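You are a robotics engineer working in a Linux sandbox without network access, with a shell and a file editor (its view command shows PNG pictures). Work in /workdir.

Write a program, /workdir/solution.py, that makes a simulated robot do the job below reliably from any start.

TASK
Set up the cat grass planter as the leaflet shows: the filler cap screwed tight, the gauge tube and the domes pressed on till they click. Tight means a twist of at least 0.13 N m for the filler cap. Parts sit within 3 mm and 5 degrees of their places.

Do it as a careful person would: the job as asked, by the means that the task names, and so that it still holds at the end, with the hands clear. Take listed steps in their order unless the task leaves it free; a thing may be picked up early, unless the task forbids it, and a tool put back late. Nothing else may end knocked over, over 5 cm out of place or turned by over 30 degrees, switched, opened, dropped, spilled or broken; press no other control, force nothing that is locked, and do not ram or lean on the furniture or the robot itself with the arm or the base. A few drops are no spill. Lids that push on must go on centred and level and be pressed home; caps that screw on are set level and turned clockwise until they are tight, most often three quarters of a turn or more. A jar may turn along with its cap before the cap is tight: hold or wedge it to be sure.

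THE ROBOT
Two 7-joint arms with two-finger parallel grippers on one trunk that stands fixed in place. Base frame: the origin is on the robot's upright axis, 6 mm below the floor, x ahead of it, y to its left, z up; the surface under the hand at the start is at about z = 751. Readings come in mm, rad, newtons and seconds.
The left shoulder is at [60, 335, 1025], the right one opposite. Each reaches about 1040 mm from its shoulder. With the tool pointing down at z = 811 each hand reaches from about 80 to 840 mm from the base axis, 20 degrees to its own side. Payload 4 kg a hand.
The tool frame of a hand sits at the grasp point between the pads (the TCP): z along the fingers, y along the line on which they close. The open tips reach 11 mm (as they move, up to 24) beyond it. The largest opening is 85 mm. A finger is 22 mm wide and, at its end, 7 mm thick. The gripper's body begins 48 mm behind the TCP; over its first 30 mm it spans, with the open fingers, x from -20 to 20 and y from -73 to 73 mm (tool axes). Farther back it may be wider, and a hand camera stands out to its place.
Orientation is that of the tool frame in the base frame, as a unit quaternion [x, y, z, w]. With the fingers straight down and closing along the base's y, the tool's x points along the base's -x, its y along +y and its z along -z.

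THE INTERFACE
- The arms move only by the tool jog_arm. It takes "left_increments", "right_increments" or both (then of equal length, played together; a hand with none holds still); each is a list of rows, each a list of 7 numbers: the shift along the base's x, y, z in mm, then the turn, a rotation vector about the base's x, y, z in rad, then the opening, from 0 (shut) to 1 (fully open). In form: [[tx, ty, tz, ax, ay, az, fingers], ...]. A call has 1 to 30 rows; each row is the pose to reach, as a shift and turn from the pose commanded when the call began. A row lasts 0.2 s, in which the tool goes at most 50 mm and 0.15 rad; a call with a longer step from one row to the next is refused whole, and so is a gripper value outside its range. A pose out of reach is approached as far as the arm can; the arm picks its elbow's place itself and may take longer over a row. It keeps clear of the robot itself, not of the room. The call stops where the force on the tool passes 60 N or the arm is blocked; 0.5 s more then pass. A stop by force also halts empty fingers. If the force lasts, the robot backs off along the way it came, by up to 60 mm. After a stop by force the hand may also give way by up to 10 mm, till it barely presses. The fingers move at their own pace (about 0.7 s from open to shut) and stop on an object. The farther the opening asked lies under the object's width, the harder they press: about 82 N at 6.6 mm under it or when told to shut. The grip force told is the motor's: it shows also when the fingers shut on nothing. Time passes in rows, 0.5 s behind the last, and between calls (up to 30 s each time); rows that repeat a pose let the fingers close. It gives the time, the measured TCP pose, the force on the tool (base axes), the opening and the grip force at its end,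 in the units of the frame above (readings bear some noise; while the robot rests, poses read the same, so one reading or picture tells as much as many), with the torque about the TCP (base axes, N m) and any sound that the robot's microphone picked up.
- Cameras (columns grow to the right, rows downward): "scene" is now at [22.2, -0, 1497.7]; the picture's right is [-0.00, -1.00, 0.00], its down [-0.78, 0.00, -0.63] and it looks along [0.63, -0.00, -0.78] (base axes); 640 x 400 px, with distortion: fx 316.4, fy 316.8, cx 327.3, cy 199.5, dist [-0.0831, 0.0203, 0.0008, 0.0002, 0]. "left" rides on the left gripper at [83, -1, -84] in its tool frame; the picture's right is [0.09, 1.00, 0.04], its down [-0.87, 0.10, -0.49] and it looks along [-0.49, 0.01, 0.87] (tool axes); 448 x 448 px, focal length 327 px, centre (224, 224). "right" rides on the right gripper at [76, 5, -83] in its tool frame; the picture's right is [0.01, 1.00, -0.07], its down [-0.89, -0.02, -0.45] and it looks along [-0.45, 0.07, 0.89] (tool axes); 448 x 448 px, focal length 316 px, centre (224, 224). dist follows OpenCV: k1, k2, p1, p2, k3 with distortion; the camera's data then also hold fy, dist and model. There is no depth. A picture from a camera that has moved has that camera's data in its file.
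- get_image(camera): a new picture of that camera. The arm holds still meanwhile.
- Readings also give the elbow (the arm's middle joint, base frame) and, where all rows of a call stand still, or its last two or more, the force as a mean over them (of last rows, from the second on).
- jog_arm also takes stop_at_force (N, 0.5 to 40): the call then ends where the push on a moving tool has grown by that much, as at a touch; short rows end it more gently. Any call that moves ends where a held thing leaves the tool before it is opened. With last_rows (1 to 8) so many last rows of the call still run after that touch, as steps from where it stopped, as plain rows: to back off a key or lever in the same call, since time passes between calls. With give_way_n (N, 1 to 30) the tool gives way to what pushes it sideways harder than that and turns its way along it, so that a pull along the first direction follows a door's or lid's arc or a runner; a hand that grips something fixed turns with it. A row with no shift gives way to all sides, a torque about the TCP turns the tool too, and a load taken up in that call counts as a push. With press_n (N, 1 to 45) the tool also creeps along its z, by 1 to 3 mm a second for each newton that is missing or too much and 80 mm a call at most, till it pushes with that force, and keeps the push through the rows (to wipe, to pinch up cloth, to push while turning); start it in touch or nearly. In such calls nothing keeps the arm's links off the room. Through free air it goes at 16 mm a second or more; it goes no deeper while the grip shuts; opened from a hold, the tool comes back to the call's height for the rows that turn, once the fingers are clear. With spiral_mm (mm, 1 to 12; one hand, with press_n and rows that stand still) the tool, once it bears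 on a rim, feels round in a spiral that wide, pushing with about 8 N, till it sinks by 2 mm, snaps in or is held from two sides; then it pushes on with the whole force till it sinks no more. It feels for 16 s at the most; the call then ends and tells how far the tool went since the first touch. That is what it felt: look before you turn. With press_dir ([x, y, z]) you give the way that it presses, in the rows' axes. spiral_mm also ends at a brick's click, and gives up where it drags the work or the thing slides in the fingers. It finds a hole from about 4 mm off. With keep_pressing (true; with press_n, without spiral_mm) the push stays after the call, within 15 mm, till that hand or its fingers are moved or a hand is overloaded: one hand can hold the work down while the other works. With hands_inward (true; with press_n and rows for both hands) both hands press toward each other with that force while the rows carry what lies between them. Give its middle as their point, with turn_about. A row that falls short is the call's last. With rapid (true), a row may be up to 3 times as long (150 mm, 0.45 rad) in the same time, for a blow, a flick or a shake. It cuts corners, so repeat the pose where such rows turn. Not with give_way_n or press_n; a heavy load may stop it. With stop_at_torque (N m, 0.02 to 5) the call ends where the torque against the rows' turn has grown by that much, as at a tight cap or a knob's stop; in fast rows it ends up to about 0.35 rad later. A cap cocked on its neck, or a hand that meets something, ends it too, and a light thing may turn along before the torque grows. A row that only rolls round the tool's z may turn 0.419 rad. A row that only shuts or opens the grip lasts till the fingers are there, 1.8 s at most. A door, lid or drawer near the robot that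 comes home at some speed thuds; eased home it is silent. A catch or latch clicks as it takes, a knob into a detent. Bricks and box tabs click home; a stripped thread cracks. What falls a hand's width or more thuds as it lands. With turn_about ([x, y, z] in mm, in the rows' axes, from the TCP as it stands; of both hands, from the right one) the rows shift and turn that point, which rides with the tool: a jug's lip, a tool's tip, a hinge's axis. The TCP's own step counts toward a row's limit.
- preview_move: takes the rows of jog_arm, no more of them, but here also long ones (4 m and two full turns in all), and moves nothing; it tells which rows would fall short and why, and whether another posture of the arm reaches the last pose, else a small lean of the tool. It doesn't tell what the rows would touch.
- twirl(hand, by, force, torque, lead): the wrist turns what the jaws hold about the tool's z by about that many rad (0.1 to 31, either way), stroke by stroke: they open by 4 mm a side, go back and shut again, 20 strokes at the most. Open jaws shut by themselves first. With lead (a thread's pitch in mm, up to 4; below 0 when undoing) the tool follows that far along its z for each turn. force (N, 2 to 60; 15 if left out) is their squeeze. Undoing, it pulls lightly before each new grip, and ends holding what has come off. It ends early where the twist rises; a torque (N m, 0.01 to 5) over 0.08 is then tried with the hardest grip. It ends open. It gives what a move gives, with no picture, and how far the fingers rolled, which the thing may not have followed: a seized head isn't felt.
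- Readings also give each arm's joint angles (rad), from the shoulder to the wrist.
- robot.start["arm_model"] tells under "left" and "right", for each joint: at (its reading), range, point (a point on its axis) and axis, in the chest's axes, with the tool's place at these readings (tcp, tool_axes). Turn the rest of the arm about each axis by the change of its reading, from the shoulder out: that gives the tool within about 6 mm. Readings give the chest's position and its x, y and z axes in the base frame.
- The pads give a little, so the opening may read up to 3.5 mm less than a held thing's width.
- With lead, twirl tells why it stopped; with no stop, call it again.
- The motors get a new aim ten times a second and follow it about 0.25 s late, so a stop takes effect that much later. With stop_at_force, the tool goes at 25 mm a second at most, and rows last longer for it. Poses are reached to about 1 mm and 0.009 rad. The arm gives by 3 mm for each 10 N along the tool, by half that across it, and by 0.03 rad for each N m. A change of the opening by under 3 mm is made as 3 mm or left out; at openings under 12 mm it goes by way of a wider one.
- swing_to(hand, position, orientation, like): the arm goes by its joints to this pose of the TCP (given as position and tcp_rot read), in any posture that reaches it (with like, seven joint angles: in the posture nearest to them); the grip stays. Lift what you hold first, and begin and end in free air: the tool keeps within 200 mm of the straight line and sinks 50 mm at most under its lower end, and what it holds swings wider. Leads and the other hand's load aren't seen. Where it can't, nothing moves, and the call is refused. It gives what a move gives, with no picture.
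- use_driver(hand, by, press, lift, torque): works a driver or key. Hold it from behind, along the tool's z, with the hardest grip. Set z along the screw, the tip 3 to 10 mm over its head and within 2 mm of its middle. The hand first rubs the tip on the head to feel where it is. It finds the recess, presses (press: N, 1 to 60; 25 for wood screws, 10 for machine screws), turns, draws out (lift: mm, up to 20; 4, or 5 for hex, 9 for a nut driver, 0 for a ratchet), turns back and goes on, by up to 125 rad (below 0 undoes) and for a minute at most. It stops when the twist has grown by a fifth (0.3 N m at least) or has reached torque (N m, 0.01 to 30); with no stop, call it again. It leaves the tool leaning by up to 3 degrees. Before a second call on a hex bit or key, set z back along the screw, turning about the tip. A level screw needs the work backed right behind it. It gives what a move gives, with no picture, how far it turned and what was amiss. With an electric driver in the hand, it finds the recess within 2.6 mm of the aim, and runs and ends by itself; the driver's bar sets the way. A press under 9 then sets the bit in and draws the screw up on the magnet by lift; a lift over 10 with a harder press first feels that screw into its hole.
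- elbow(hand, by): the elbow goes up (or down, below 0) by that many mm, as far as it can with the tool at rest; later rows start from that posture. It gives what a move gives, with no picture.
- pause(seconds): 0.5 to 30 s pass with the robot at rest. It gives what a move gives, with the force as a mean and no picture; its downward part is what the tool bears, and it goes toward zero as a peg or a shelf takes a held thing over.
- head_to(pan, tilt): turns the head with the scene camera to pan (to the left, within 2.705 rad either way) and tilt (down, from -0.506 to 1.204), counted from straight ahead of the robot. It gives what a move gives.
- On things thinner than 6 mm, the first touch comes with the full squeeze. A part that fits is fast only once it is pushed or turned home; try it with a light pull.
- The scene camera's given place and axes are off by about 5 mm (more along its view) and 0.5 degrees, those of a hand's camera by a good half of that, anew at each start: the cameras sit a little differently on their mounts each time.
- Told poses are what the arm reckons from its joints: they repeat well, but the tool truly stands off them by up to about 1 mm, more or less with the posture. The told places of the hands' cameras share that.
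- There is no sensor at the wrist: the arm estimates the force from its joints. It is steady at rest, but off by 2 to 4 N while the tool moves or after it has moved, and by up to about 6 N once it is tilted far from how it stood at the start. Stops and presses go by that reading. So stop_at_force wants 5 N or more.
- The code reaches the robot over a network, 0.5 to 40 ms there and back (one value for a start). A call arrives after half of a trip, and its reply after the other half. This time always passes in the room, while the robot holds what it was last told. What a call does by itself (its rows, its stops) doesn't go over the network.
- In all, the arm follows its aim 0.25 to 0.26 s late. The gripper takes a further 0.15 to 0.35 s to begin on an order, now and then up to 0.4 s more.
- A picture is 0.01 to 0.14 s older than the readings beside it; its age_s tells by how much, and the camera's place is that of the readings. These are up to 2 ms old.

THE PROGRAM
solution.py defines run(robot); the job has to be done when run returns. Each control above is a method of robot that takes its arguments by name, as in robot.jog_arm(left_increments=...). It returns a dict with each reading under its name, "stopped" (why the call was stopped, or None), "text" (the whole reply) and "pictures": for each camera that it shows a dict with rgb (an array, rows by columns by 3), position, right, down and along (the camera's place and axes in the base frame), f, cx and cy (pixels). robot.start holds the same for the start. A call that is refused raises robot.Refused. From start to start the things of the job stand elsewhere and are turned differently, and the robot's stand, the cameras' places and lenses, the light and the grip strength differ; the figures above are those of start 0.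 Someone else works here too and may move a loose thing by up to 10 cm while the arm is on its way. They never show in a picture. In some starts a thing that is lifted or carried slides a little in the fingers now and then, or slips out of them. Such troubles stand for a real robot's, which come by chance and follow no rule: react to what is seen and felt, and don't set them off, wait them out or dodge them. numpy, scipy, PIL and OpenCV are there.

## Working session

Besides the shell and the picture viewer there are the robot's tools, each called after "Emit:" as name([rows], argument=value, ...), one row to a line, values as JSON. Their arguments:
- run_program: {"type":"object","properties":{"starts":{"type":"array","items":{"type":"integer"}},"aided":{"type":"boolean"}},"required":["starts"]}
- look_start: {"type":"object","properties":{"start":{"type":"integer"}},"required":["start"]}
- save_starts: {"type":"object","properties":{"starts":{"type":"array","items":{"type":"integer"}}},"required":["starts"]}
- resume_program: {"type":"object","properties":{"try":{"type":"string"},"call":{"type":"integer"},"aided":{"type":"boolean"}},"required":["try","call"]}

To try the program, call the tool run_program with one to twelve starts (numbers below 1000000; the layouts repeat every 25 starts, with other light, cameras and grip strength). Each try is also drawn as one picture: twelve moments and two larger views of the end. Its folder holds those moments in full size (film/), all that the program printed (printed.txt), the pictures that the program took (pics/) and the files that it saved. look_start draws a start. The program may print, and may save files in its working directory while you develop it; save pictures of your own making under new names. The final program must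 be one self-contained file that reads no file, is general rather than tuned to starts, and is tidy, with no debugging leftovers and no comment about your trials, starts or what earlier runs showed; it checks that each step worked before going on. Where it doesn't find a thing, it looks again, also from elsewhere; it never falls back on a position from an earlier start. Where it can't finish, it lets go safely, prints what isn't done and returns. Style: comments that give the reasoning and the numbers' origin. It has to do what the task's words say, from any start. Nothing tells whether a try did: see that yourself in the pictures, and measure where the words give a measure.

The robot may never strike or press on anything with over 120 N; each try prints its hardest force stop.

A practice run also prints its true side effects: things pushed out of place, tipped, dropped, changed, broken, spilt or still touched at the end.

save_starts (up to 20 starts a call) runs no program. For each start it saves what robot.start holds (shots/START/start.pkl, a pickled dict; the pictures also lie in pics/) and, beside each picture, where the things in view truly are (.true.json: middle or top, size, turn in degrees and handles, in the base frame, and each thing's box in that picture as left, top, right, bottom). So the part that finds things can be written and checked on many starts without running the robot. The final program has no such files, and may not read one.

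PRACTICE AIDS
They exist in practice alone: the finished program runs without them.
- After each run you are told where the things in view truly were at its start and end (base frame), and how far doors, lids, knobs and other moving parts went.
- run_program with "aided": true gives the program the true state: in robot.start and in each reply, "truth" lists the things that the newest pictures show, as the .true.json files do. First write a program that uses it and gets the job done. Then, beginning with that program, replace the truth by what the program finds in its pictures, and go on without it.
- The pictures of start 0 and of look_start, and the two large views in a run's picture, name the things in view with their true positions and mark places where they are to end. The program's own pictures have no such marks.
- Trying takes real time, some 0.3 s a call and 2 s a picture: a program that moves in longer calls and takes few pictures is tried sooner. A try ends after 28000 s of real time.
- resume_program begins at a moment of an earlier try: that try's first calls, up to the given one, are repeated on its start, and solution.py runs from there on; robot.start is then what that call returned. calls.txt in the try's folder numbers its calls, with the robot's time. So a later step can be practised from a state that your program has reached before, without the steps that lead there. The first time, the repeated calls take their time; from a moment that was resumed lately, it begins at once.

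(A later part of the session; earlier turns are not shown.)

```bash
cd /workdir && ls && wc -l src/*.py && cat build.sh devtail.py
```

```text
__pycache__
build.sh
cal.pkl
dev.py
devtail.py
exp
mont.py
pics
runs
shots
solution.py
src
start0
t1.py
t10.py
t2.py
t3.py
t4.py
t5.py
t6.py
t7.py
t8.py
t9.py
tr.py
vu.py
   78 src/a_head.py
  106 src/b_shape.py
   72 src/c_parts.py
  151 src/d_view.py
  125 src/e_hand.py
  125 src/f_find.py
  138 src/g_bench.py
  164 src/h_plan.py
  352 src/i_job.py
 1311 total
#!/bin/bash
cd /workdir; cat src/*.py $1 devtail.py > solution.py; python3 -m py_compile solution.py && wc -l solution.py


import pickle, traceback, time
np.set_printoptions(suppress=True, precision=2, linewidth=200)
class Recorder:
    def __init__(s, robot):
        s.robot, s.start, s.Refused = robot, robot.start, robot.Refused
        s.f = open('rec.pkl', 'wb'); pickle.dump(('start', {}, dict(robot.start)), s.f); s.n = 0
    def __getattr__(s, name):
        def call(**k):
            try:
                r = getattr(s.robot, name)(**k)
            except s.Refused as e:
                pickle.dump((name, k, str(e)), s.f); s.f.flush(); raise
            pickle.dump((name, k, dict(r)), s.f); s.f.flush(); s.n += 1
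            return r
        return call
_run = run
def run(robot):
    _run(Recorder(robot))
```

```bash
cd /workdir && cat src/a_head.py src/b_shape.py src/c_parts.py
```

```text
from collections import namedtuple
from functools import lru_cache

import cv2
import numpy as np
from scipy.spatial.transform import Rotation

rad = np.radians
UP = np.array([0.0, 0.0, 1.0])


def log(*a): print(' ', *a)  # DEV
class Trouble(Exception):
    """A step went wrong in a way that a fresh look and a new attempt may mend."""


def unit(v):
    return np.asarray(v, float) / np.linalg.norm(v, axis=-1, keepdims=True)


def turn(rotvec):
    return Rotation.from_rotvec(rotvec).as_matrix()


def wrap(angle):
    return (angle + np.pi) % (2 * np.pi) - np.pi


def heading(v):
    return np.arctan2(v[1], v[0])


def level(angle):
    return np.array([np.cos(angle), np.sin(angle), 0.0])


class Pose:
    """A rigid placement: p is the origin, the columns of R are the axes."""

    def __init__(self, p, R=np.eye(3)):
        self.p, self.R = np.array(p, float), np.array(R, float)

    @staticmethod
    def along(p, axis):
        """The pose at p whose z points along the axis."""
        z = unit(axis)
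        x = unit(np.cross([0, 1, 0] if abs(z[1]) < 0.9 else [1, 0, 0], z))
        return Pose(p, np.column_stack([x, np.cross(z, x), z]))

    def __call__(self, points):
        return np.asarray(points, float) @ self.R.T + self.p

    def __mul__(self, other):
        return Pose(self(other.p), self.R @ other.R)

    def local(self, points):
        return (np.asarray(points, float) - self.p) @ self.R

    def inverse(self):
        return Pose(-self.p @ self.R, self.R.T)

    def moved(self, shift, rotvec=(0, 0, 0), about=None):
        """Turned about a point (its origin by default), then shifted; all in the outer axes."""
        about = self.p if about is None else about
        Q = turn(rotvec)
        return Pose(about + Q @ (self.p - about) + shift, Q @ self.R)

    @property
    def axis(self):
        return self.R[:, 2]

    @property
    def lean(self):
        return np.arccos(np.clip(self.R[2, 2], -1, 1))


def grid(xs, ys, zs=(0.0,)):
    return np.stack(np.meshgrid(xs, ys, zs), -1).reshape(-1, 3).astype(float)


# ---------------------------------------------------------------- shapes

def circle(r, z, x=0.0, y=0.0):
    """Points and tangents of a level circle, about one for each 2 mm."""
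    a = np.linspace(0, 2 * np.pi, max(16, int(np.pi * r)), endpoint=False)
    c, s = np.cos(a), np.sin(a)
    return np.column_stack([x + r * c, y + r * s, z + 0 * a, -s, c, 0 * a])


def line(a, b, step=2.5):
    """Points and tangents of a straight edge, short of its corners."""
    a, b = np.array(a, float), np.array(b, float)
    n = max(1, int(np.linalg.norm(b - a) / step))
    t = (np.arange(n)[:, None] + 0.5) / n
    return np.hstack([a + t * (b - a), np.tile(unit(b - a), (n, 1))])


def rectangle(hx, hy, z):
    """A level rectangle; its long sides are sampled more thinly so that the ends count too."""
    return np.vstack([line((-hx + 3, s * hy, z), (hx - 3, s * hy, z), 5) for s in (-1, 1)] +
                     [line((s * hx, -hy + 3, z), (s * hx, hy - 3, z), 2) for s in (-1, 1)])


def box(low, high):
    """Signed distance, roughly, to a box (negative inside)."""
    middle, half = np.add(low, high) / 2, np.subtract(high, low) / 2

    def distance(P):
        d = np.abs(P - middle) - half
        return np.linalg.norm(np.maximum(d, 0), axis=-1) + np.minimum(d.max(-1), 0)
    return distance


def lathe(profile, x=0.0, y=0.0):
    """Signed distance, roughly, to an upright solid of revolution given as (r, z) from its foot up."""
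    r, z = np.array(profile, float).T

    def distance(P):
        out = np.hypot(P[..., 0] - x, P[..., 1] - y) - np.interp(P[..., 2], z, r)
        over = np.maximum(z[0] - P[..., 2], P[..., 2] - z[-1])
        return np.hypot(np.maximum(out, 0), np.maximum(over, 0)) + np.minimum(np.maximum(out, over), 0)
    return distance


def hollow(solid, *cuts):
    return lambda P: np.max([solid(P)] + [-cut(P) for cut in cuts], axis=0)


def union(*solids):
    return lambda P: np.min([solid(P) for solid in solids], axis=0)


class Shape:
    """What a thing looks like: its sharp edges, the flanks that give a round thing's outline,
    and its bulk, which hides some of them. shade tells how much an edge in brightness counts
    beside one in colour: little for coloured things, whose shadows would mislead."""

    def __init__(self, bulk, edges, flanks=(), shade=1.0):
        self.bulk, self.edges, self.flanks, self.shade = bulk, np.vstack(edges), flanks, shade

    def seen_from(self, eye):
        """Points and tangents of the edges that show from the eye, all in the shape's frame."""
        edges = [self.edges]
        for (r0, z0), (r1, z1) in self.flanks:
            # The eye's rays graze a cone where its radius, continued to the eye's height,
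            # is the eye's distance from the axis times the cosine of the angle between them.
            cosine = (r0 + (r1 - r0) * (eye[2] - z0) / (z1 - z0)) / max(np.hypot(*eye[:2]), 1e-6)
            if abs(cosine) < 0.95:
                for side in (-1, 1):
                    out = level(heading(eye) + side * np.arccos(cosine))
                    edges.append(line(out * r0 + UP * z0, out * r1 + UP * z1))
        edges = np.vstack(edges)
        return edges[~hidden(self.bulk, edges[:, :3], eye)]


def hidden(bulk, points, eye, margin=-0.25):
    """Which points the bulk hides from the eye."""
    steps = np.concatenate([np.arange(1, 12, 1.0), np.arange(12, 100, 2.0)])
    rays = points[:, None] + steps[:, None] * unit(eye - points)[:, None]
    return (bulk(rays) < margin).any(1)


class Round(Shape):
    """A round part from its (r, z) profile. sharp lists the corners that show as edges, bore is the
    radius of an opening on top, and slope the rise of its axis when it lies on its side."""

    def __init__(self, profile, sharp, bore=None, slope=0.0, shade=0.25):
        self.profile, self.slope = np.array(profile, float), rad(slope)
        self.radius, self.height = self.profile.max(0)
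        edges = [circle(*profile[i]) for i in sharp] + ([circle(bore, self.height)] if bore else [])
        super().__init__(lathe(profile), edges, [(a, b) for a, b in zip(profile, profile[1:]) if b[1] - a[1] > 4], shade)
        self.skin = np.vstack([circle(self.radius_at(z) - 2.5, z)[::5, :3] for z in np.linspace(3, self.height - 2, 5)])

    def radius_at(self, z):
        return np.interp(z, *self.profile.T[::-1])

    def resting(self, axis):
        """Its pose with this axis, with its middle over the origin and its lowest point at z = 0."""
        r, z = self.profile.T
        foot = np.max(r * np.hypot(*axis[:2]) - z * axis[2])
        return Pose.along([*(-axis[:2] * self.height / 2), foot], axis)

    def lying(self, yaw):
        return self.resting(np.cos(self.slope) * level(yaw) + np.sin(self.slope) * UP)


# Sizes in mm, measured on the planter's parts in calibrated pictures. Each frame has its origin
# at the middle of the underside and z up. In the trough and the deck, x runs toward the gauge.
HOLES, FILLER, GAUGE = (-62.0, 0.0, 62.0), -117.0, 114.0
BOARD_HALF, BOARD_THICK = (410.0, 170.0), 8.0

BOARD = Shape(box((-410, -170, -BOARD_THICK), (410, 170, 0)), [rectangle(*BOARD_HALF, 0)[::4]])
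TROUGH = Shape(
    union(box((-155, -50, 0), (155, 50, 6)),
          hollow(box((-145, -27, 0), (145, 27, 62)), box((-141, -23, 8), (141, 23, 99))),
          hollow(lathe([(15, 0), (15, 30)], GAUGE), lathe([(10.7, 8), (10.7, 99)], GAUGE))),
    [rectangle(145, 27, 62), rectangle(141, 23, 62), rectangle(155, 50, 6)[::2],
     circle(15, 30, GAUGE), circle(10.7, 30, GAUGE)])
RINGS = union(*[lathe([(r, 0), (r, 12)], x, y) for x, y, r in
                ((210, -50, 18), (280, -50, 18), (350, -50, 18), (210, -125, 16))])      # fixed to the board
DECK = Shape(
    union(hollow(box((-145, -27, 6), (145, 27, 18.4)), *[lathe([(18.5, -9), (18.5, 30)], x) for x in HOLES]),
          lathe([(11.5, 18), (11.5, 29.5)], FILLER), lathe([(10, 18), (10, 27)], GAUGE)),
    [rectangle(145, 27, 18.4), circle(11.5, 29.5, FILLER), circle(7.5, 29.5, FILLER),
     circle(10, 27, GAUGE), circle(7, 27, GAUGE)] + [circle(18.5, 18.4, x) for x in HOLES], shade=0.7)
DECK.radius, DECK.height, DECK.skin = 148.0, 30.0, grid(np.linspace(-135, 135, 10), (-22, 22), (15,))
FLOAT = Round([(9.7, 0), (10, 18.3), (6, 20), (6, 77.5), (4, 80)], sharp=(0, 1, 3), slope=-3)
CAP = Round([(15.3, 0), (15.7, 17), (14, 18)], sharp=(0, 1))
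TUBE = Round([(12.8, 0), (12.8, 36.5)], sharp=(0, 1))
POT = Round([(15.2, 0), (17.5, 40), (22, 40.2), (22, 53.4), (19.4, 53.5), (19.4, 59)],
            sharp=(0, 2, 3, 5), bore=14.5, slope=9)
PELLET = Round([(11.2, 0), (13.6, 38), (13.7, 65.5)], sharp=(0, 2), slope=2, shade=0.5)
DOME = Round([(21.6, 0), (21.4, 29), (20.3, 31), (8, 35)], sharp=(0, 2))

NAMES = {DECK: "deck", FLOAT: "float", CAP: "cap", TUBE: "tube", POT: "pot", PELLET: "pellet", DOME: "dome"}  # DEV

# Hue (degrees), saturation and value, lowest and highest, where the board's grey is 100. The
# ranges are wide, as the colours vary; they only tell where it is worth looking for an outline.
TINTS = {
    FLOAT: [((-35, 0.5, 35), (26, 1, 999))],
    CAP: [((195, 0.3, 50), (250, 1, 999))],
    TUBE: [((160, 0.09, 45), (235, 0.48, 999))],
    POT: [((8, 0.45, 35), (72, 1, 999)), ((90, 0.27, 12), (165, 1, 999))],
    PELLET: [((0, 0.28, 12), (52, 1, 120))],
    DOME: [((55, 0.06, 50), (175, 0.42, 999))],
}


def tip_reach(gap):
    """How far the finger tips stand beyond the TCP: they swing on 57 mm links, 11 mm when open."""
    return np.sqrt(57.15 ** 2 - (gap / 2 - 5) ** 2) - 32.1


def finger_blocks(gap):
    """Corners, in the tool frame, of convex blocks that together cover both fingers."""
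    g, tip = gap / 2, tip_reach(gap)
    # Each block is a side view as (y, z) corners and a half width in x.
    blocks = [([(g, tip), (g + 7.5, tip), (g + 14.5, tip - 7), (g + 14.5, tip - 40), (g, tip - 38)], 11),
              ([(g + 3, tip - 36), (g + 17, tip - 30), (g + 31, tip - 52), (g + 26, tip - 62), (g + 3, tip - 50)], 14),
              ([(g + 2, tip - 42), (g + 14, tip - 42), (20, -80), (5, -80)], 19.5),
              ([(g + 14, tip - 56), (g + 31, tip - 52), (73, -75), (45, -85)], 14)]
    return [np.array([(x, side * y, z) for y, z in outline for x in (-half, half)])
            for side in (-1, 1) for outline, half in blocks]


def open_pads():
    """The edges that the hand's own camera sees on its wide open fingers, in the tool frame:
    tip and far side of each rubber pad, and the lit flank behind its 1.5 mm of rubber."""
    g, tip, edges = 42.6, tip_reach(85.2), []
    for s in -1, 1:
        edges += [line((-7, s * g, tip), (7, s * g, tip), 2), line((11, s * g, tip - 2.5), (11, s * (g + 6), tip - 2.5), 1)]
        edges += [line((x, s * y, tip - 6), (x, s * y, tip - 34), 4) for x, y in ((-11, g), (11, g + 1.5), (11, g + 6.8))]
    return Shape(box((0, 0, 0), (0, 0, 0)), edges)


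PADS = open_pads()
```

```bash
cd /workdir && cat src/d_view.py src/e_hand.py
```

```text
# ---------------------------------------------------------------- pictures

class View:
    """A picture with its camera's pose; for a hand camera also the tool's pose and the gap."""

    def __init__(self, picture, mount=None, tool=None, gap=None):
        axes = np.column_stack([picture[k] for k in ("right", "down", "along")])
        self.told = Pose(picture["position"], Rotation.from_matrix(axes).as_matrix())
        self.camera = self.told * mount if mount else self.told
        self.tool = tool
        self.focal = np.array([picture["f"], picture.get("fy", picture["f"])])
        self.centre = np.array([picture["cx"], picture["cy"]]) - 0.5
        self.dist = np.array(picture.get("dist", np.zeros(5)), float)
        self.raw = cv2.GaussianBlur(np.asarray(picture["rgb"], np.float32), (0, 0), 0.8)
        self.size = np.array(self.raw.shape[1::-1])
        self.balance(np.median(self.raw) * np.ones(3))
        self.covered = np.zeros(self.raw.shape[:2], np.uint8)
        for corners in finger_blocks(gap) if tool else ():
            self.cover(tool(corners))

    def balance(self, grey):
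        """Scales the channels so that this colour becomes 100, 100, 100, and splits the picture
        into brightness, red against green and blue against yellow."""
        self.rgb = self.raw * (100 / np.maximum(grey, 1)).astype(np.float32)
        r, g, b = cv2.split(self.rgb)
        self.planes = cv2.merge([(r + g + b) / 3, r - g, b - (r + g) / 2])
        self.hsv = cv2.cvtColor(self.rgb, cv2.COLOR_RGB2HSV)
        self.hsv[..., 0] = (self.hsv[..., 0] + 60) % 360 - 60
        self.fields = {}

    def tinted(self, shape):
        """1 where the picture has a colour that this part may have."""
        if shape not in self.fields:
            inside = [((self.hsv >= low) & (self.hsv <= high)).all(-1) for low, high in TINTS[shape]]
            self.fields[shape] = np.any(inside, axis=0).astype(np.float32)
        return self.fields[shape]

    def project(self, points, camera=None):
        v = (camera or self.camera).local(points)
        xy = v[..., :2] / np.maximum(v[..., 2:], 1.0)
        if self.dist.any():
            r2 = np.minimum((xy ** 2).sum(-1, keepdims=True), 3.0)
            xy = xy * (1 + self.dist[0] * r2 + self.dist[1] * r2 ** 2)
        return xy * self.focal + self.centre

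    def on_plane(self, pixels, z):
        """Where the pixels' rays meet the level plane at height z."""
        xy = seen = (np.asarray(pixels, float) - self.centre) / self.focal
        for _ in range(5):
            r2 = (xy ** 2).sum(-1, keepdims=True)
            xy = seen / (1 + self.dist[0] * r2 + self.dist[1] * r2 ** 2)
        ray = np.concatenate([xy, np.ones_like(xy[..., :1])], -1) @ self.camera.R.T
        return self.camera.p + ray * (z - self.camera.p[2]) / np.minimum(ray[..., 2:], -0.05)

    def shows(self, points, hidden_too=False):
        """Which points lie in the picture, and not behind the fingers or whatever else is covered."""
        uv = self.project(points)
        inside = ((uv > 3) & (uv < self.size - 4)).all(-1)
        return inside if hidden_too else inside & (self.sample(self.covered, uv[None])[0] == 0)

    def cover(self, points):
        """Sets aside the part of the picture that these points span, with a margin."""
        hull = cv2.convexHull(np.round(self.project(points)).astype(np.int32))
        cv2.fillConvexPoly(self.covered, hull, 1)
        cv2.polylines(self.covered, [hull], True, 1, 7)

    @staticmethod
    def sample(image, uv):
        uv = np.asarray(uv, np.float32)
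        return cv2.remap(image, uv[..., 0], uv[..., 1], cv2.INTER_LINEAR, borderMode=cv2.BORDER_REPLICATE)

    def outline(self, shape, pose):
        """The shape's visible edge points: in its own frame, as pixels, and their normals there."""
        edges = shape.seen_from(pose.local(self.camera.p))
        points = pose(edges[:, :3])
        uv = self.project(points)
        tangent = self.project(points + 0.1 * edges[:, 3:] @ pose.R.T) - uv
        normal = unit(tangent[:, ::-1] * [-1, 1] + 1e-9)
        keep = self.shows(points, shape is PADS) if len(points) else np.zeros(0, bool)
        return edges[keep, :3], uv[keep], normal[keep]

    def edge_field(self, shade, blur):
        """Each pixel's edge as a vector at twice the edge's angle, of length 1 for a clear edge.
        Doubling makes light-to-dark and dark-to-light alike, and lets clutter average out."""
        if (shade, blur) not in self.fields:
            weighted = self.planes * np.float32([shade, 1, 1]) / 8
            square = ((cv2.Sobel(weighted, -1, 1, 0) + 1j * cv2.Sobel(weighted, -1, 0, 1)) ** 2).sum(-1)
            field = cv2.GaussianBlur(cv2.merge([square.real, square.imag]), (0, 0), blur)
            self.fields[shade, blur] = field / (np.linalg.norm(field, axis=-1, keepdims=True) + 4)
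        return self.fields[shade, blur]

    def score(self, shape, pose, shifts, blur=1.0):
        """For each shift of the pose, how well the outline lies on edges: 1 at best, 0 on clutter."""
        points, _, normal = self.outline(shape, pose)
        if len(points) < 8:
            return np.zeros(len(shifts))
        some = np.linspace(0, len(points) - 1, min(len(points), 60)).astype(int)
        nx, ny = normal[some].T
        field = self.sample(self.edge_field(shape.shade, blur), self.project(pose(points[some]) + shifts[:, None]))
        return (field[..., 0] * (nx * nx - ny * ny) + field[..., 1] * 2 * nx * ny).mean(1)

    def match(self, shape, pose, reach):
        """Looks across each edge, up to reach pixels, for the picture's own edge."""
        points, uv, normal = self.outline(shape, pose)
        if not len(points):
            return points, uv, normal, np.zeros(0)
        offsets = np.arange(-reach - 1.5, reach + 1.6, 0.5)
        across = uv[:, None] + offsets[:, None] * normal[:, None]
        along = 1.5 * normal[:, None, ::-1] * [-1, 1]
        strip = sum(self.sample(self.planes, across + k * along) for k in (-1, 0, 1)) / 3
        step = np.linalg.norm((strip[:, 4:] - strip[:, :-4]) * [shape.shade, 1, 1], axis=-1)
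        offsets = offsets[3:-3]
        before, here, after = step[:, :-2], step[:, 1:-1], step[:, 2:]
        peak = (here >= before) & (here > after)
        merit = peak * here / (here + 20) * np.exp(-(offsets / reach) ** 2)
        i, k = np.arange(len(points)), merit.argmax(1)
        a, b, c = before[i, k], here[i, k], after[i, k]
        found = offsets[k] + 0.25 * (a - c) / np.minimum(a - 2 * b + c, -1e-6)
        weight = peak[i, k] * b ** 2 / (b ** 2 + 6 ** 2)
        return points, uv + np.where(weight > 0, found, 0)[:, None] * normal, normal, weight


def fit(model, spread, reaches=(6, 4, 2.5, 2)):
    """Lays shapes on their edges in the pictures. model(x) lists (view, camera, shape, pose);
    x starts at zero and is expected within spread. Returns x and, for each entry of the model,
    the share of its visible edge that was found within a pixel."""
    spread = np.array(spread, float)
    x = np.zeros(len(spread))
    for reach in reaches:
        matches = []
        for view, camera, shape, pose in model(x):
            view.camera = camera
            matches.append(view.match(shape, pose, reach))
        strength = np.concatenate([m[3] for m in matches])

        def misses(at):
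            return [((view.project(pose(points), camera) - uv) * normal).sum(1)
                    for (view, camera, _, pose), (points, uv, normal, _) in zip(model(at), matches)]

        miss = np.concatenate(misses(x))
        slope = np.column_stack([(np.concatenate(misses(x + 1e-3 * d)) - miss) * 1e3 for d in np.diag(spread)])
        step = np.zeros(len(x))
        for _ in range(5):
            # Neighbouring points err alike, so each counts as if it were good to two pixels only.
            weight = strength / (1 + ((miss + slope @ step) / (0.25 * reach)) ** 2) / 4
            normal_matrix = slope.T @ (slope * weight[:, None]) + np.eye(len(x))
            step = -np.linalg.solve(normal_matrix, slope.T @ (weight * miss) + x / spread)
        x = x + step * spread
    return x, [float((m[3] * (np.abs(e) < 1)).sum() / max(len(e), 20)) for m, e in zip(matches, misses(x))]


# ---------------------------------------------------------------- arms

UPPER_ARM, FOREARM, WRIST_TO_TCP = 420.8, 314.3, 309.5      # from the arm model
ELBOW_UP = [0.0, 0.4, -0.3, 1.5, 0.1, 1.0, 0.0]             # joint angles far from every limit


def tool_axes(yaw, tilt):
    """The fingers close along a level line. The camera is on the side of the heading yaw,
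    and the fingers lean toward that side by tilt, which lengthens the reach."""
    c, s, ahead = np.cos(tilt), np.sin(tilt), level(yaw)
    return np.column_stack([c * ahead + s * UP, level(yaw - np.pi / 2), s * ahead - c * UP])


def tool_angles(R):
    return np.arctan2(R[0, 1], -R[1, 1]), np.arctan2(R[2, 0], -R[2, 2])


class Hand:
    """One arm with its gripper and camera. Both hands share the newest readings."""

    def __init__(self, robot, name, readings):
        self.robot, self.name, self.readings = robot, name, readings
        self.side = 1 if name == "left" else -1
        self.shoulder = np.array([60.0, 335.0 * self.side, 1025.0])
        self.mount = Pose([0, 0, 0])
        self.opening = 85.0
        self.heard = ""

    def read(self, what):
        return np.array(self.readings[f"{self.name}_{what}"], float)

    @property
    def pose(self):
        return Pose(self.read("position"), Rotation.from_quat(self.read("tcp_rot")).as_matrix())

    @property
    def gap(self):
        return float(self.read("finger_gap"))

    def jog(self, poses, **options):
        """Runs through the poses, one a row."""
        here = self.pose
        rows = [[*(q.p - here.p), *Rotation.from_matrix(q.R @ here.R.T).as_rotvec(), self.opening / 85] for q in poses]
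        reply = self.robot.jog_arm(**{f"{self.name}_increments": np.array(rows).tolist()}, **options)
        self.readings.update(reply)
        self.heard += str(reply.get("heard") or "")
        if reply["stopped"] or reply.get("heard"): log("   reply:", reply["stopped"], reply.get("heard"))
        return reply["stopped"]

    def ease(self, tool):
        """The room, about in rad, that the arm has left at this pose with its elbow up;
        negative where it can't get there."""
        wrist = tool.p - WRIST_TO_TCP * tool.axis
        stretch = wrist - self.shoulder
        length = np.linalg.norm(stretch)
        room = min(UPPER_ARM + FOREARM - 6 - length, length - 280, wrist[0] - 240) / 120
        if room < 0:
            return room
        raised = np.arccos((UPPER_ARM ** 2 + length ** 2 - FOREARM ** 2) / (2 * UPPER_ARM * length))
        out = stretch / length
        elbow = UPPER_ARM * (np.cos(raised) * out + np.sin(raised) * unit(UP - out * out[2]))
        forearm = unit(stretch - elbow) @ tool.R
        bend, roll = np.arccos(forearm[2]), abs(heading(forearm))
        # The wrist bends 2.04 rad and rolls 3.05 rad at most, and may flip over when it is straight.
        return min(room, 1.97 - bend, bend - 0.35, 2.8 - roll)

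    def path(self, start, goal, pace=45.0):
        """Poses along the straight way, a row's worth apart, the wrist rolling by the far side."""
        ends = []
        for tool in start, goal:
            yaw, tilt = tool_angles(tool.R)
            outward = heading(tool.p - WRIST_TO_TCP * tool.axis - self.shoulder)
            ends.append([*tool.p, outward + wrap(yaw - outward), tilt])
        way = np.subtract(ends[1], ends[0])
        rows = int(max(np.linalg.norm(way[:3]) / pace, np.linalg.norm(way[3:]) / 0.12)) + 1
        return [Pose(q[:3], tool_axes(*q[3:])) for q in np.linspace(*ends, rows + 1)[1:]]

    def move(self, goal, pace=45.0, within=2.0):
        """Goes through free air. Rows count from the commanded pose, which differs a little from
        the measured one, and much after a push; so it goes again for whatever is left."""
        for _ in range(5):
            path = self.path(self.pose, goal, pace)
            stopped = self.jog((path + path[-1:])[:30])
            if stopped:
                raise Trouble(stopped)
            if np.linalg.norm(self.pose.p - goal.p) < within and np.abs(self.pose.R - goal.R).max() < 0.01 * within:
                return
        if np.linalg.norm(self.pose.p - goal.p) > 2 or np.abs(self.pose.R - goal.R).max() > 0.02:
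            raise Trouble(f"the {self.name} arm fell short")

    def lower(self, depth, force=8.0):
        """Goes straight down, slowly, by that much or until it touches; tells whether it touched."""
        steps = np.linspace(0, depth, int(np.clip(depth / 4, 2, 29)) + 1)[1:]
        stopped = self.jog([self.pose.moved(-UP * d) for d in [*steps, depth]], stop_at_force=force)
        return stopped

    def grip(self, opening):
        self.opening = float(np.clip(opening, 0, 85))
        self.jog([self.pose] * 3)

    def park(self):
        """Out to its own side, at the height of the start: clear of the work, of the other arm
        and of the head's view. Swinging there also brings the arm back to a sound posture."""
        tool = Pose([400, 430 * self.side, 1080], tool_axes(0, 0.2))
        if np.linalg.norm(self.pose.p - tool.p) > 10:
            self.readings.update(self.robot.swing_to(
                hand=self.name, position=tool.p.tolist(), like=ELBOW_UP,
                orientation=Rotation.from_matrix(tool.R).as_quat().tolist()))

    def picture(self):
        return View(self.robot.get_image(camera=self.name)["pictures"][self.name], self.mount, self.pose, self.gap)

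    def viewpoint(self, point, distance, swing=0.0):
        """The steepest pose in reach that shows the point from that distance, or None. The camera
        sits near (79, 0, -84), and the part of its picture that the fingers leave free is centred
        15 degrees off the tool's axis. swing turns the view away from the line of the arm."""
        sight = np.array([79, 0, -84]) + distance * np.array([-np.sin(rad(15)), 0, np.cos(rad(15))])
        for tilt in rad([15, 8, 22, 30, 0, 38, 46]):
            R = tool_axes(heading(point - self.shoulder) + swing, tilt)
            tool = Pose(point - R @ sight, R)
            if self.ease(tool) > 0.1:
                return tool
        return None
```

```bash
cd /workdir && cat src/f_find.py src/g_bench.py
```

```text
# ---------------------------------------------------------------- finding things

def middle(shape, pose):
    return pose(UP * shape.height / 2)


def beyond_board(trough, points):
    """How far the points lie outside the board's edge (negative on the board)."""
    return (np.abs(trough.local(points)[..., :2]) - BOARD_HALF).max(-1)


def floor_at(trough, points):
    return trough.p[2] - BOARD_THICK * (beyond_board(trough, points) > 0)


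def in_sight(view, shape, pose):
    return view.shows(pose(shape.skin)).mean() > (0.3 if shape is DECK else 0.75)


def likeness(view, shape, pose):
    """How much the picture looks like this part at this pose, by outline and by colour, 0 to 1."""
    skin = pose(shape.skin)
    skin = skin[view.shows(skin)]
    if len(skin) < 3:
        return 0.0
    tint = view.sample(view.tinted(shape), view.project(skin)[None]).mean()
    return float(view.score(shape, pose, np.zeros((1, 3)))[0] * min(1.0, tint / 0.6))


def suggest(view, trough, shape, rests):
    """Poses, likeliest first, at which the picture may show the part in one of these rest poses."""
    tinted = view.tinted(shape)
    pixels = 2 * np.argwhere(cv2.blur(tinted, (15, 15))[::2, ::2] > 0.15)[:, ::-1]
    tile = pixels // 64 @ [1, 100]
    found = []
    for rest in rests:
        up = middle(shape, rest)[2]
        floor = floor_at(trough, view.on_plane(pixels, trough.p[2] + up))
        spots = view.on_plane(pixels, floor[:, None] + up) - UP * up
        for t in np.unique(tile):
            near = spots[(tile == t) & (beyond_board(trough, spots) < 250)]
            if len(near):
                near = near[view.sample(tinted, view.project(rest(shape.skin) + near[:, None])).mean(1) > 0.45]
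            if len(near):
                centre = near.mean(0)
                score = view.score(shape, rest.moved(centre), near - centre)
                found.append((score.max(), rest.moved(near[score.argmax()])))
    return [pose for score, pose in sorted(found, key=lambda f: -f[0]) if score > 0.4]


def fit_round(views, shape, pose, height=0.5, lean=rad(0.3)):
    """Fits a round part, with this much doubt about its height and lean; returns pose and likeness."""
    def model(x):
        moved = pose.moved(x[:3], x[3:], middle(shape, pose))
        return [(view, view.camera, shape, moved) for view in views]
    x, _ = fit(model, [4, 4, height, lean, lean, rad(10) * np.sin(pose.lean) + 1e-4], (5, 3, 2))
    pose = model(x)[0][3]
    return pose, np.mean(sorted(likeness(view, shape, pose) for view in views)[-2:])


def settle(views, trough, shape, pose):
    """Fits a loose round part to the views that show it, in a pose in which it can rest."""
    views = [view for view in views if in_sight(view, shape, pose)]
    if not views:
        return pose, 0.0
    if not -12 < beyond_board(trough, middle(shape, pose)) < shape.radius + 15:
        return fit_round(views, shape, pose)
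    if pose.lean > rad(50):
        return fit_round(views, shape, pose, 4, rad(5))
    # Near the board's edge it stands on the board, on the table, or leans from the one to the other.
    # Where its top is, which shows best, tells which of these can be.
    r, h = shape.radius_at(0), shape.height - 3
    top = fit_round(views, shape, pose, 4, rad(8))[0](UP * h)
    at = trough.local(top)
    outward = trough.R @ (at - np.clip(at, [-BOARD_HALF[0], -BOARD_HALF[1], -999], [*BOARD_HALF, 999]))
    over, options = np.linalg.norm(outward), []
    if not 5 < over < r - 3:
        flat, quality = fit_round(views, shape, Pose([*top[:2], trough.p[2] - BOARD_THICK * (over > 5)]))
        options.append((quality - 0.05, flat, quality))
    if over > 5:
        chord = (over + r + np.sqrt(max((over + r) ** 2 - 4 * BOARD_THICK * h, 0))) / 2
        sine = min(BOARD_THICK / chord, 0.45)
        leaning = shape.resting(unit(outward) * sine + UP * np.sqrt(1 - sine ** 2))
        leaning = leaning.moved([*(top - leaning(UP * h))[:2], trough.p[2] - BOARD_THICK])
        leaning, quality = fit_round(views, shape, leaning, 0.7, rad(1))
        options.append((quality, leaning, quality))
    return max(options, key=lambda option: option[0])[1:]


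def sweep(view, shapes, centre, shifts, count):
    """The likeliest level poses of something long, tried at every shift and heading."""
    yaws = rad(np.arange(-180, 0, 3))
    score = np.array([sum(view.score(shape, Pose(centre, turn(UP * yaw)), shifts, 1.5) for shape in shapes) for yaw in yaws])
    for _ in range(count):
        a, i = np.unravel_index(score.argmax(), score.shape)
        yield Pose(centre + shifts[i], turn(UP * yaws[a]))
        score[:, np.linalg.norm(shifts - shifts[i], axis=1) < 20] = 0


def fit_level(views, shapes, pose, spread, reaches=(5, 3, 2)):
    """Fits x, y, z and heading; returns the pose and the share of its edges that was found."""
    def model(x):
        moved = pose.moved(x[:3], UP * x[3])
        return [(view, view.camera, shape, moved) for view in views for shape in shapes]
    x, found = fit(model, spread, reaches)
    return pose.moved(x[:3], UP * x[3]), np.mean(found)


def either_way(views, shape, pose, spread):
    """Fits something that looks nearly the same end for end, whichever way suits better."""
    return max((fit_level(views, [shape], pose.moved(0, UP * yaw), spread) for yaw in (0, np.pi)), key=lambda f: f[1])


def balance_on_board(view, trough):
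    """Takes the board's grey as neutral, which removes the camera's colour cast and exposure."""
    points = trough(grid(np.arange(-395, 400, 10), np.arange(-155, 160, 10)))
    points = points[view.shows(points)]
    if len(points) > 20:
        colours = view.sample(view.raw, view.project(points)[None])[0] + 1
        alike = np.abs(np.log(colours[:, None] / colours[::10])).max(-1) < 0.12
        pale = np.ptp(colours[::10], axis=1) < 0.3 * colours[::10].max(1)
        dark = colours[::10].mean(1) < 165
        view.balance(np.median(colours[alike[:, (alike.sum(0) * (0.05 + pale * dark)).argmax()]], 0))


# ---------------------------------------------------------------- what lies where

# How many of each there are, and the likeness from which one is believed; clutter stays below it.
# Plain ones come first, so that a pot's inside or shadow isn't taken for a pellet or a dome.
KIT = {DECK: (1, 0.5), POT: (3, 0.62), CAP: (1, 0.6), FLOAT: (1, 0.6), PELLET: (3, 0.62), TUBE: (1, 0.42), DOME: (3, 0.42)}


class Thing:
    """A part of the kit. One that wasn't there at the last look is no longer sure, but is still
    kept clear of, until it turns up elsewhere."""

    def __init__(self, shape, pose, hue=0.0):
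        self.shape, self.pose, self.hue = shape, pose, hue
        self.sure, self.seat, self.held = True, None, False

    @property
    def middle(self):
        return middle(self.shape, self.pose)


class Bench:
    """The trough on its board, and the parts seen so far."""

    def __init__(self, trough):
        self.trough, self.things = trough, []

    def loose(self, shape):
        return [t for t in self.things if t.shape is shape and not t.seat and not t.held]

    def missing(self, shape):
        return KIT[shape][0] - sum(t.sure for t in self.things if t.shape is shape)

    def top(self):
        """The height of the tallest thing; a standing float counts even before it is seen."""
        return max([self.trough.p[2] + FLOAT.height] +
                   [t.pose(UP * t.shape.height)[2] for t in self.things if not t.held])

    def clearance(self, points, ignore=(), fixtures=True):
        """How near the points come to any part, and to the trough and the board's rings."""
        points = points[points[:, 2] < self.top() + 15]
        if not len(points):
            return 99.0
        solids = [(t.shape.bulk, t.pose, t.shape.radius + t.shape.height) for t in self.things
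                  if t not in ignore and not t.held]
        solids += [(TROUGH.bulk, self.trough, 180), (RINGS, self.trough, 380)] * fixtures
        nearest = 99.0
        for bulk, pose, size in solids:
            near = points[np.abs(points - pose.p).max(1) < size + 15]
            nearest = bulk(pose.local(near)).min(initial=nearest)
        return nearest

    def update(self, views):
        """Checks the known parts against the pictures, then seeks those that are missing."""
        for shape, (_, enough) in KIT.items():
            for thing in self.loose(shape):
                clear = [view for view in views if in_sight(view, shape, thing.pose) and not self.screened(view, thing)]
                if clear:
                    pose, quality = self.refine(clear, shape, thing.pose)
                    thing.sure = quality > enough
                    thing.pose = pose if thing.sure else thing.pose
        for shape in KIT:
            if self.missing(shape):
                self.seek(views, shape)

    def screened(self, view, thing):
        """Whether other things hide much of this one."""
        points = thing.pose(thing.shape.skin)
        others = [(t.shape, t.pose) for t in self.things if t is not thing and t.sure and
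                  np.linalg.norm(t.middle - thing.middle) < 110 + t.shape.radius] + [(TROUGH, self.trough)]
        return np.any([hidden(shape.bulk, pose.local(points), pose.local(view.camera.p))
                       for shape, pose in others], axis=0).mean() > 0.3

    def refine(self, views, shape, pose):
        if shape is DECK:
            return fit_level(views, [DECK], pose, [3, 3, 0.5, rad(2)])
        return settle(views, self.trough, shape, pose)

    def vacant(self, shape, pose):
        """Whether nothing known is where this part would be."""
        point = middle(shape, pose)
        if (np.abs(self.trough.local(point)[:2]) < (145, 27)).all():
            return False
        for t in self.things:
            at = t.pose.local(point)
            inside = (np.abs(at[:2]) < (145, 27)).all() if t.shape is DECK else t.shape.bulk(at) < min(shape.radius, 14) - 4
            if inside and t.sure and not t.held:
                return False
        return True

    def candidates(self, views, shape, rests):
        """Fitted poses of a round part with their likeness."""
        tried, found = [], []
        for view in views:
            for pose in [p for p in suggest(view, self.trough, shape, rests)[:60] if self.vacant(shape, p)][:12]:
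                if not any(np.linalg.norm(pose.p - p.p) < 8 and pose.axis @ p.axis > 0.9 for p in tried):
                    tried.append(pose)
                    found.append(self.refine(views, shape, pose))
        return found

    def deck_candidates(self, views):
        found = []
        for view in views:
            spots = view.on_plane(grid(np.arange(60, 390, 4), np.arange(20, 330, 4))[:, :2], self.trough.p[2] + 18) - UP * 18
            spots = spots[(beyond_board(self.trough, spots) < 30) & (np.abs(self.trough.local(spots)[:, :2]) > (170, 70)).any(1)]
            if len(spots) and not any(quality > 0.65 for _, quality in found):
                centre = view.on_plane(np.array([224, 140]), self.trough.p[2])
                found += [either_way([view], DECK, pose, [3, 3, 0.5, rad(2)])
                          for pose in sweep(view, [DECK], centre, spots - centre, 2) if view.shows(pose(DECK.skin)).mean() > 0.9]
        return found

    def seek(self, views, shape):
        """Adds what it can find of the missing parts of this shape."""
        if shape is DECK:
            found = self.deck_candidates(views)
        else:
            found = self.candidates(views, shape, [shape.resting(UP)])
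            self.adopt(views, shape, found, KIT[shape][1] + (1 if shape is TUBE else 0.15))
            if self.missing(shape):
                found += self.candidates(views, shape, [shape.lying(yaw) for yaw in rad(np.arange(0, 360, 20))])
        self.adopt(views, shape, found, KIT[shape][1])

    def adopt(self, views, shape, found, enough):
        for pose, quality in sorted(found, key=lambda f: -f[1]):
            if quality > enough and self.missing(shape) and self.vacant(shape, pose):
                thing = Thing(shape, pose, self.hue(views, pose) if shape is POT else 0.0)
                gone = [t for t in self.loose(shape) if not t.sure]
                if gone:
                    self.things.remove(min(gone, key=lambda t: np.linalg.norm(t.middle - thing.middle) + 20 * abs(t.hue - thing.hue)))
                self.things.append(thing)
                log("found", NAMES[shape], thing.middle, f"lean {np.degrees(pose.lean):.0f} q {quality:.2f} hue {thing.hue:.0f}")

    @staticmethod
    def hue(views, pose):
        collar = pose(circle(17, 54)[:, :3])
        return np.median([view.sample(view.hsv, np.round(view.project(collar))[None])[0, :, 0]
                          for view in views if in_sight(view, POT, pose)] or 0)
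```

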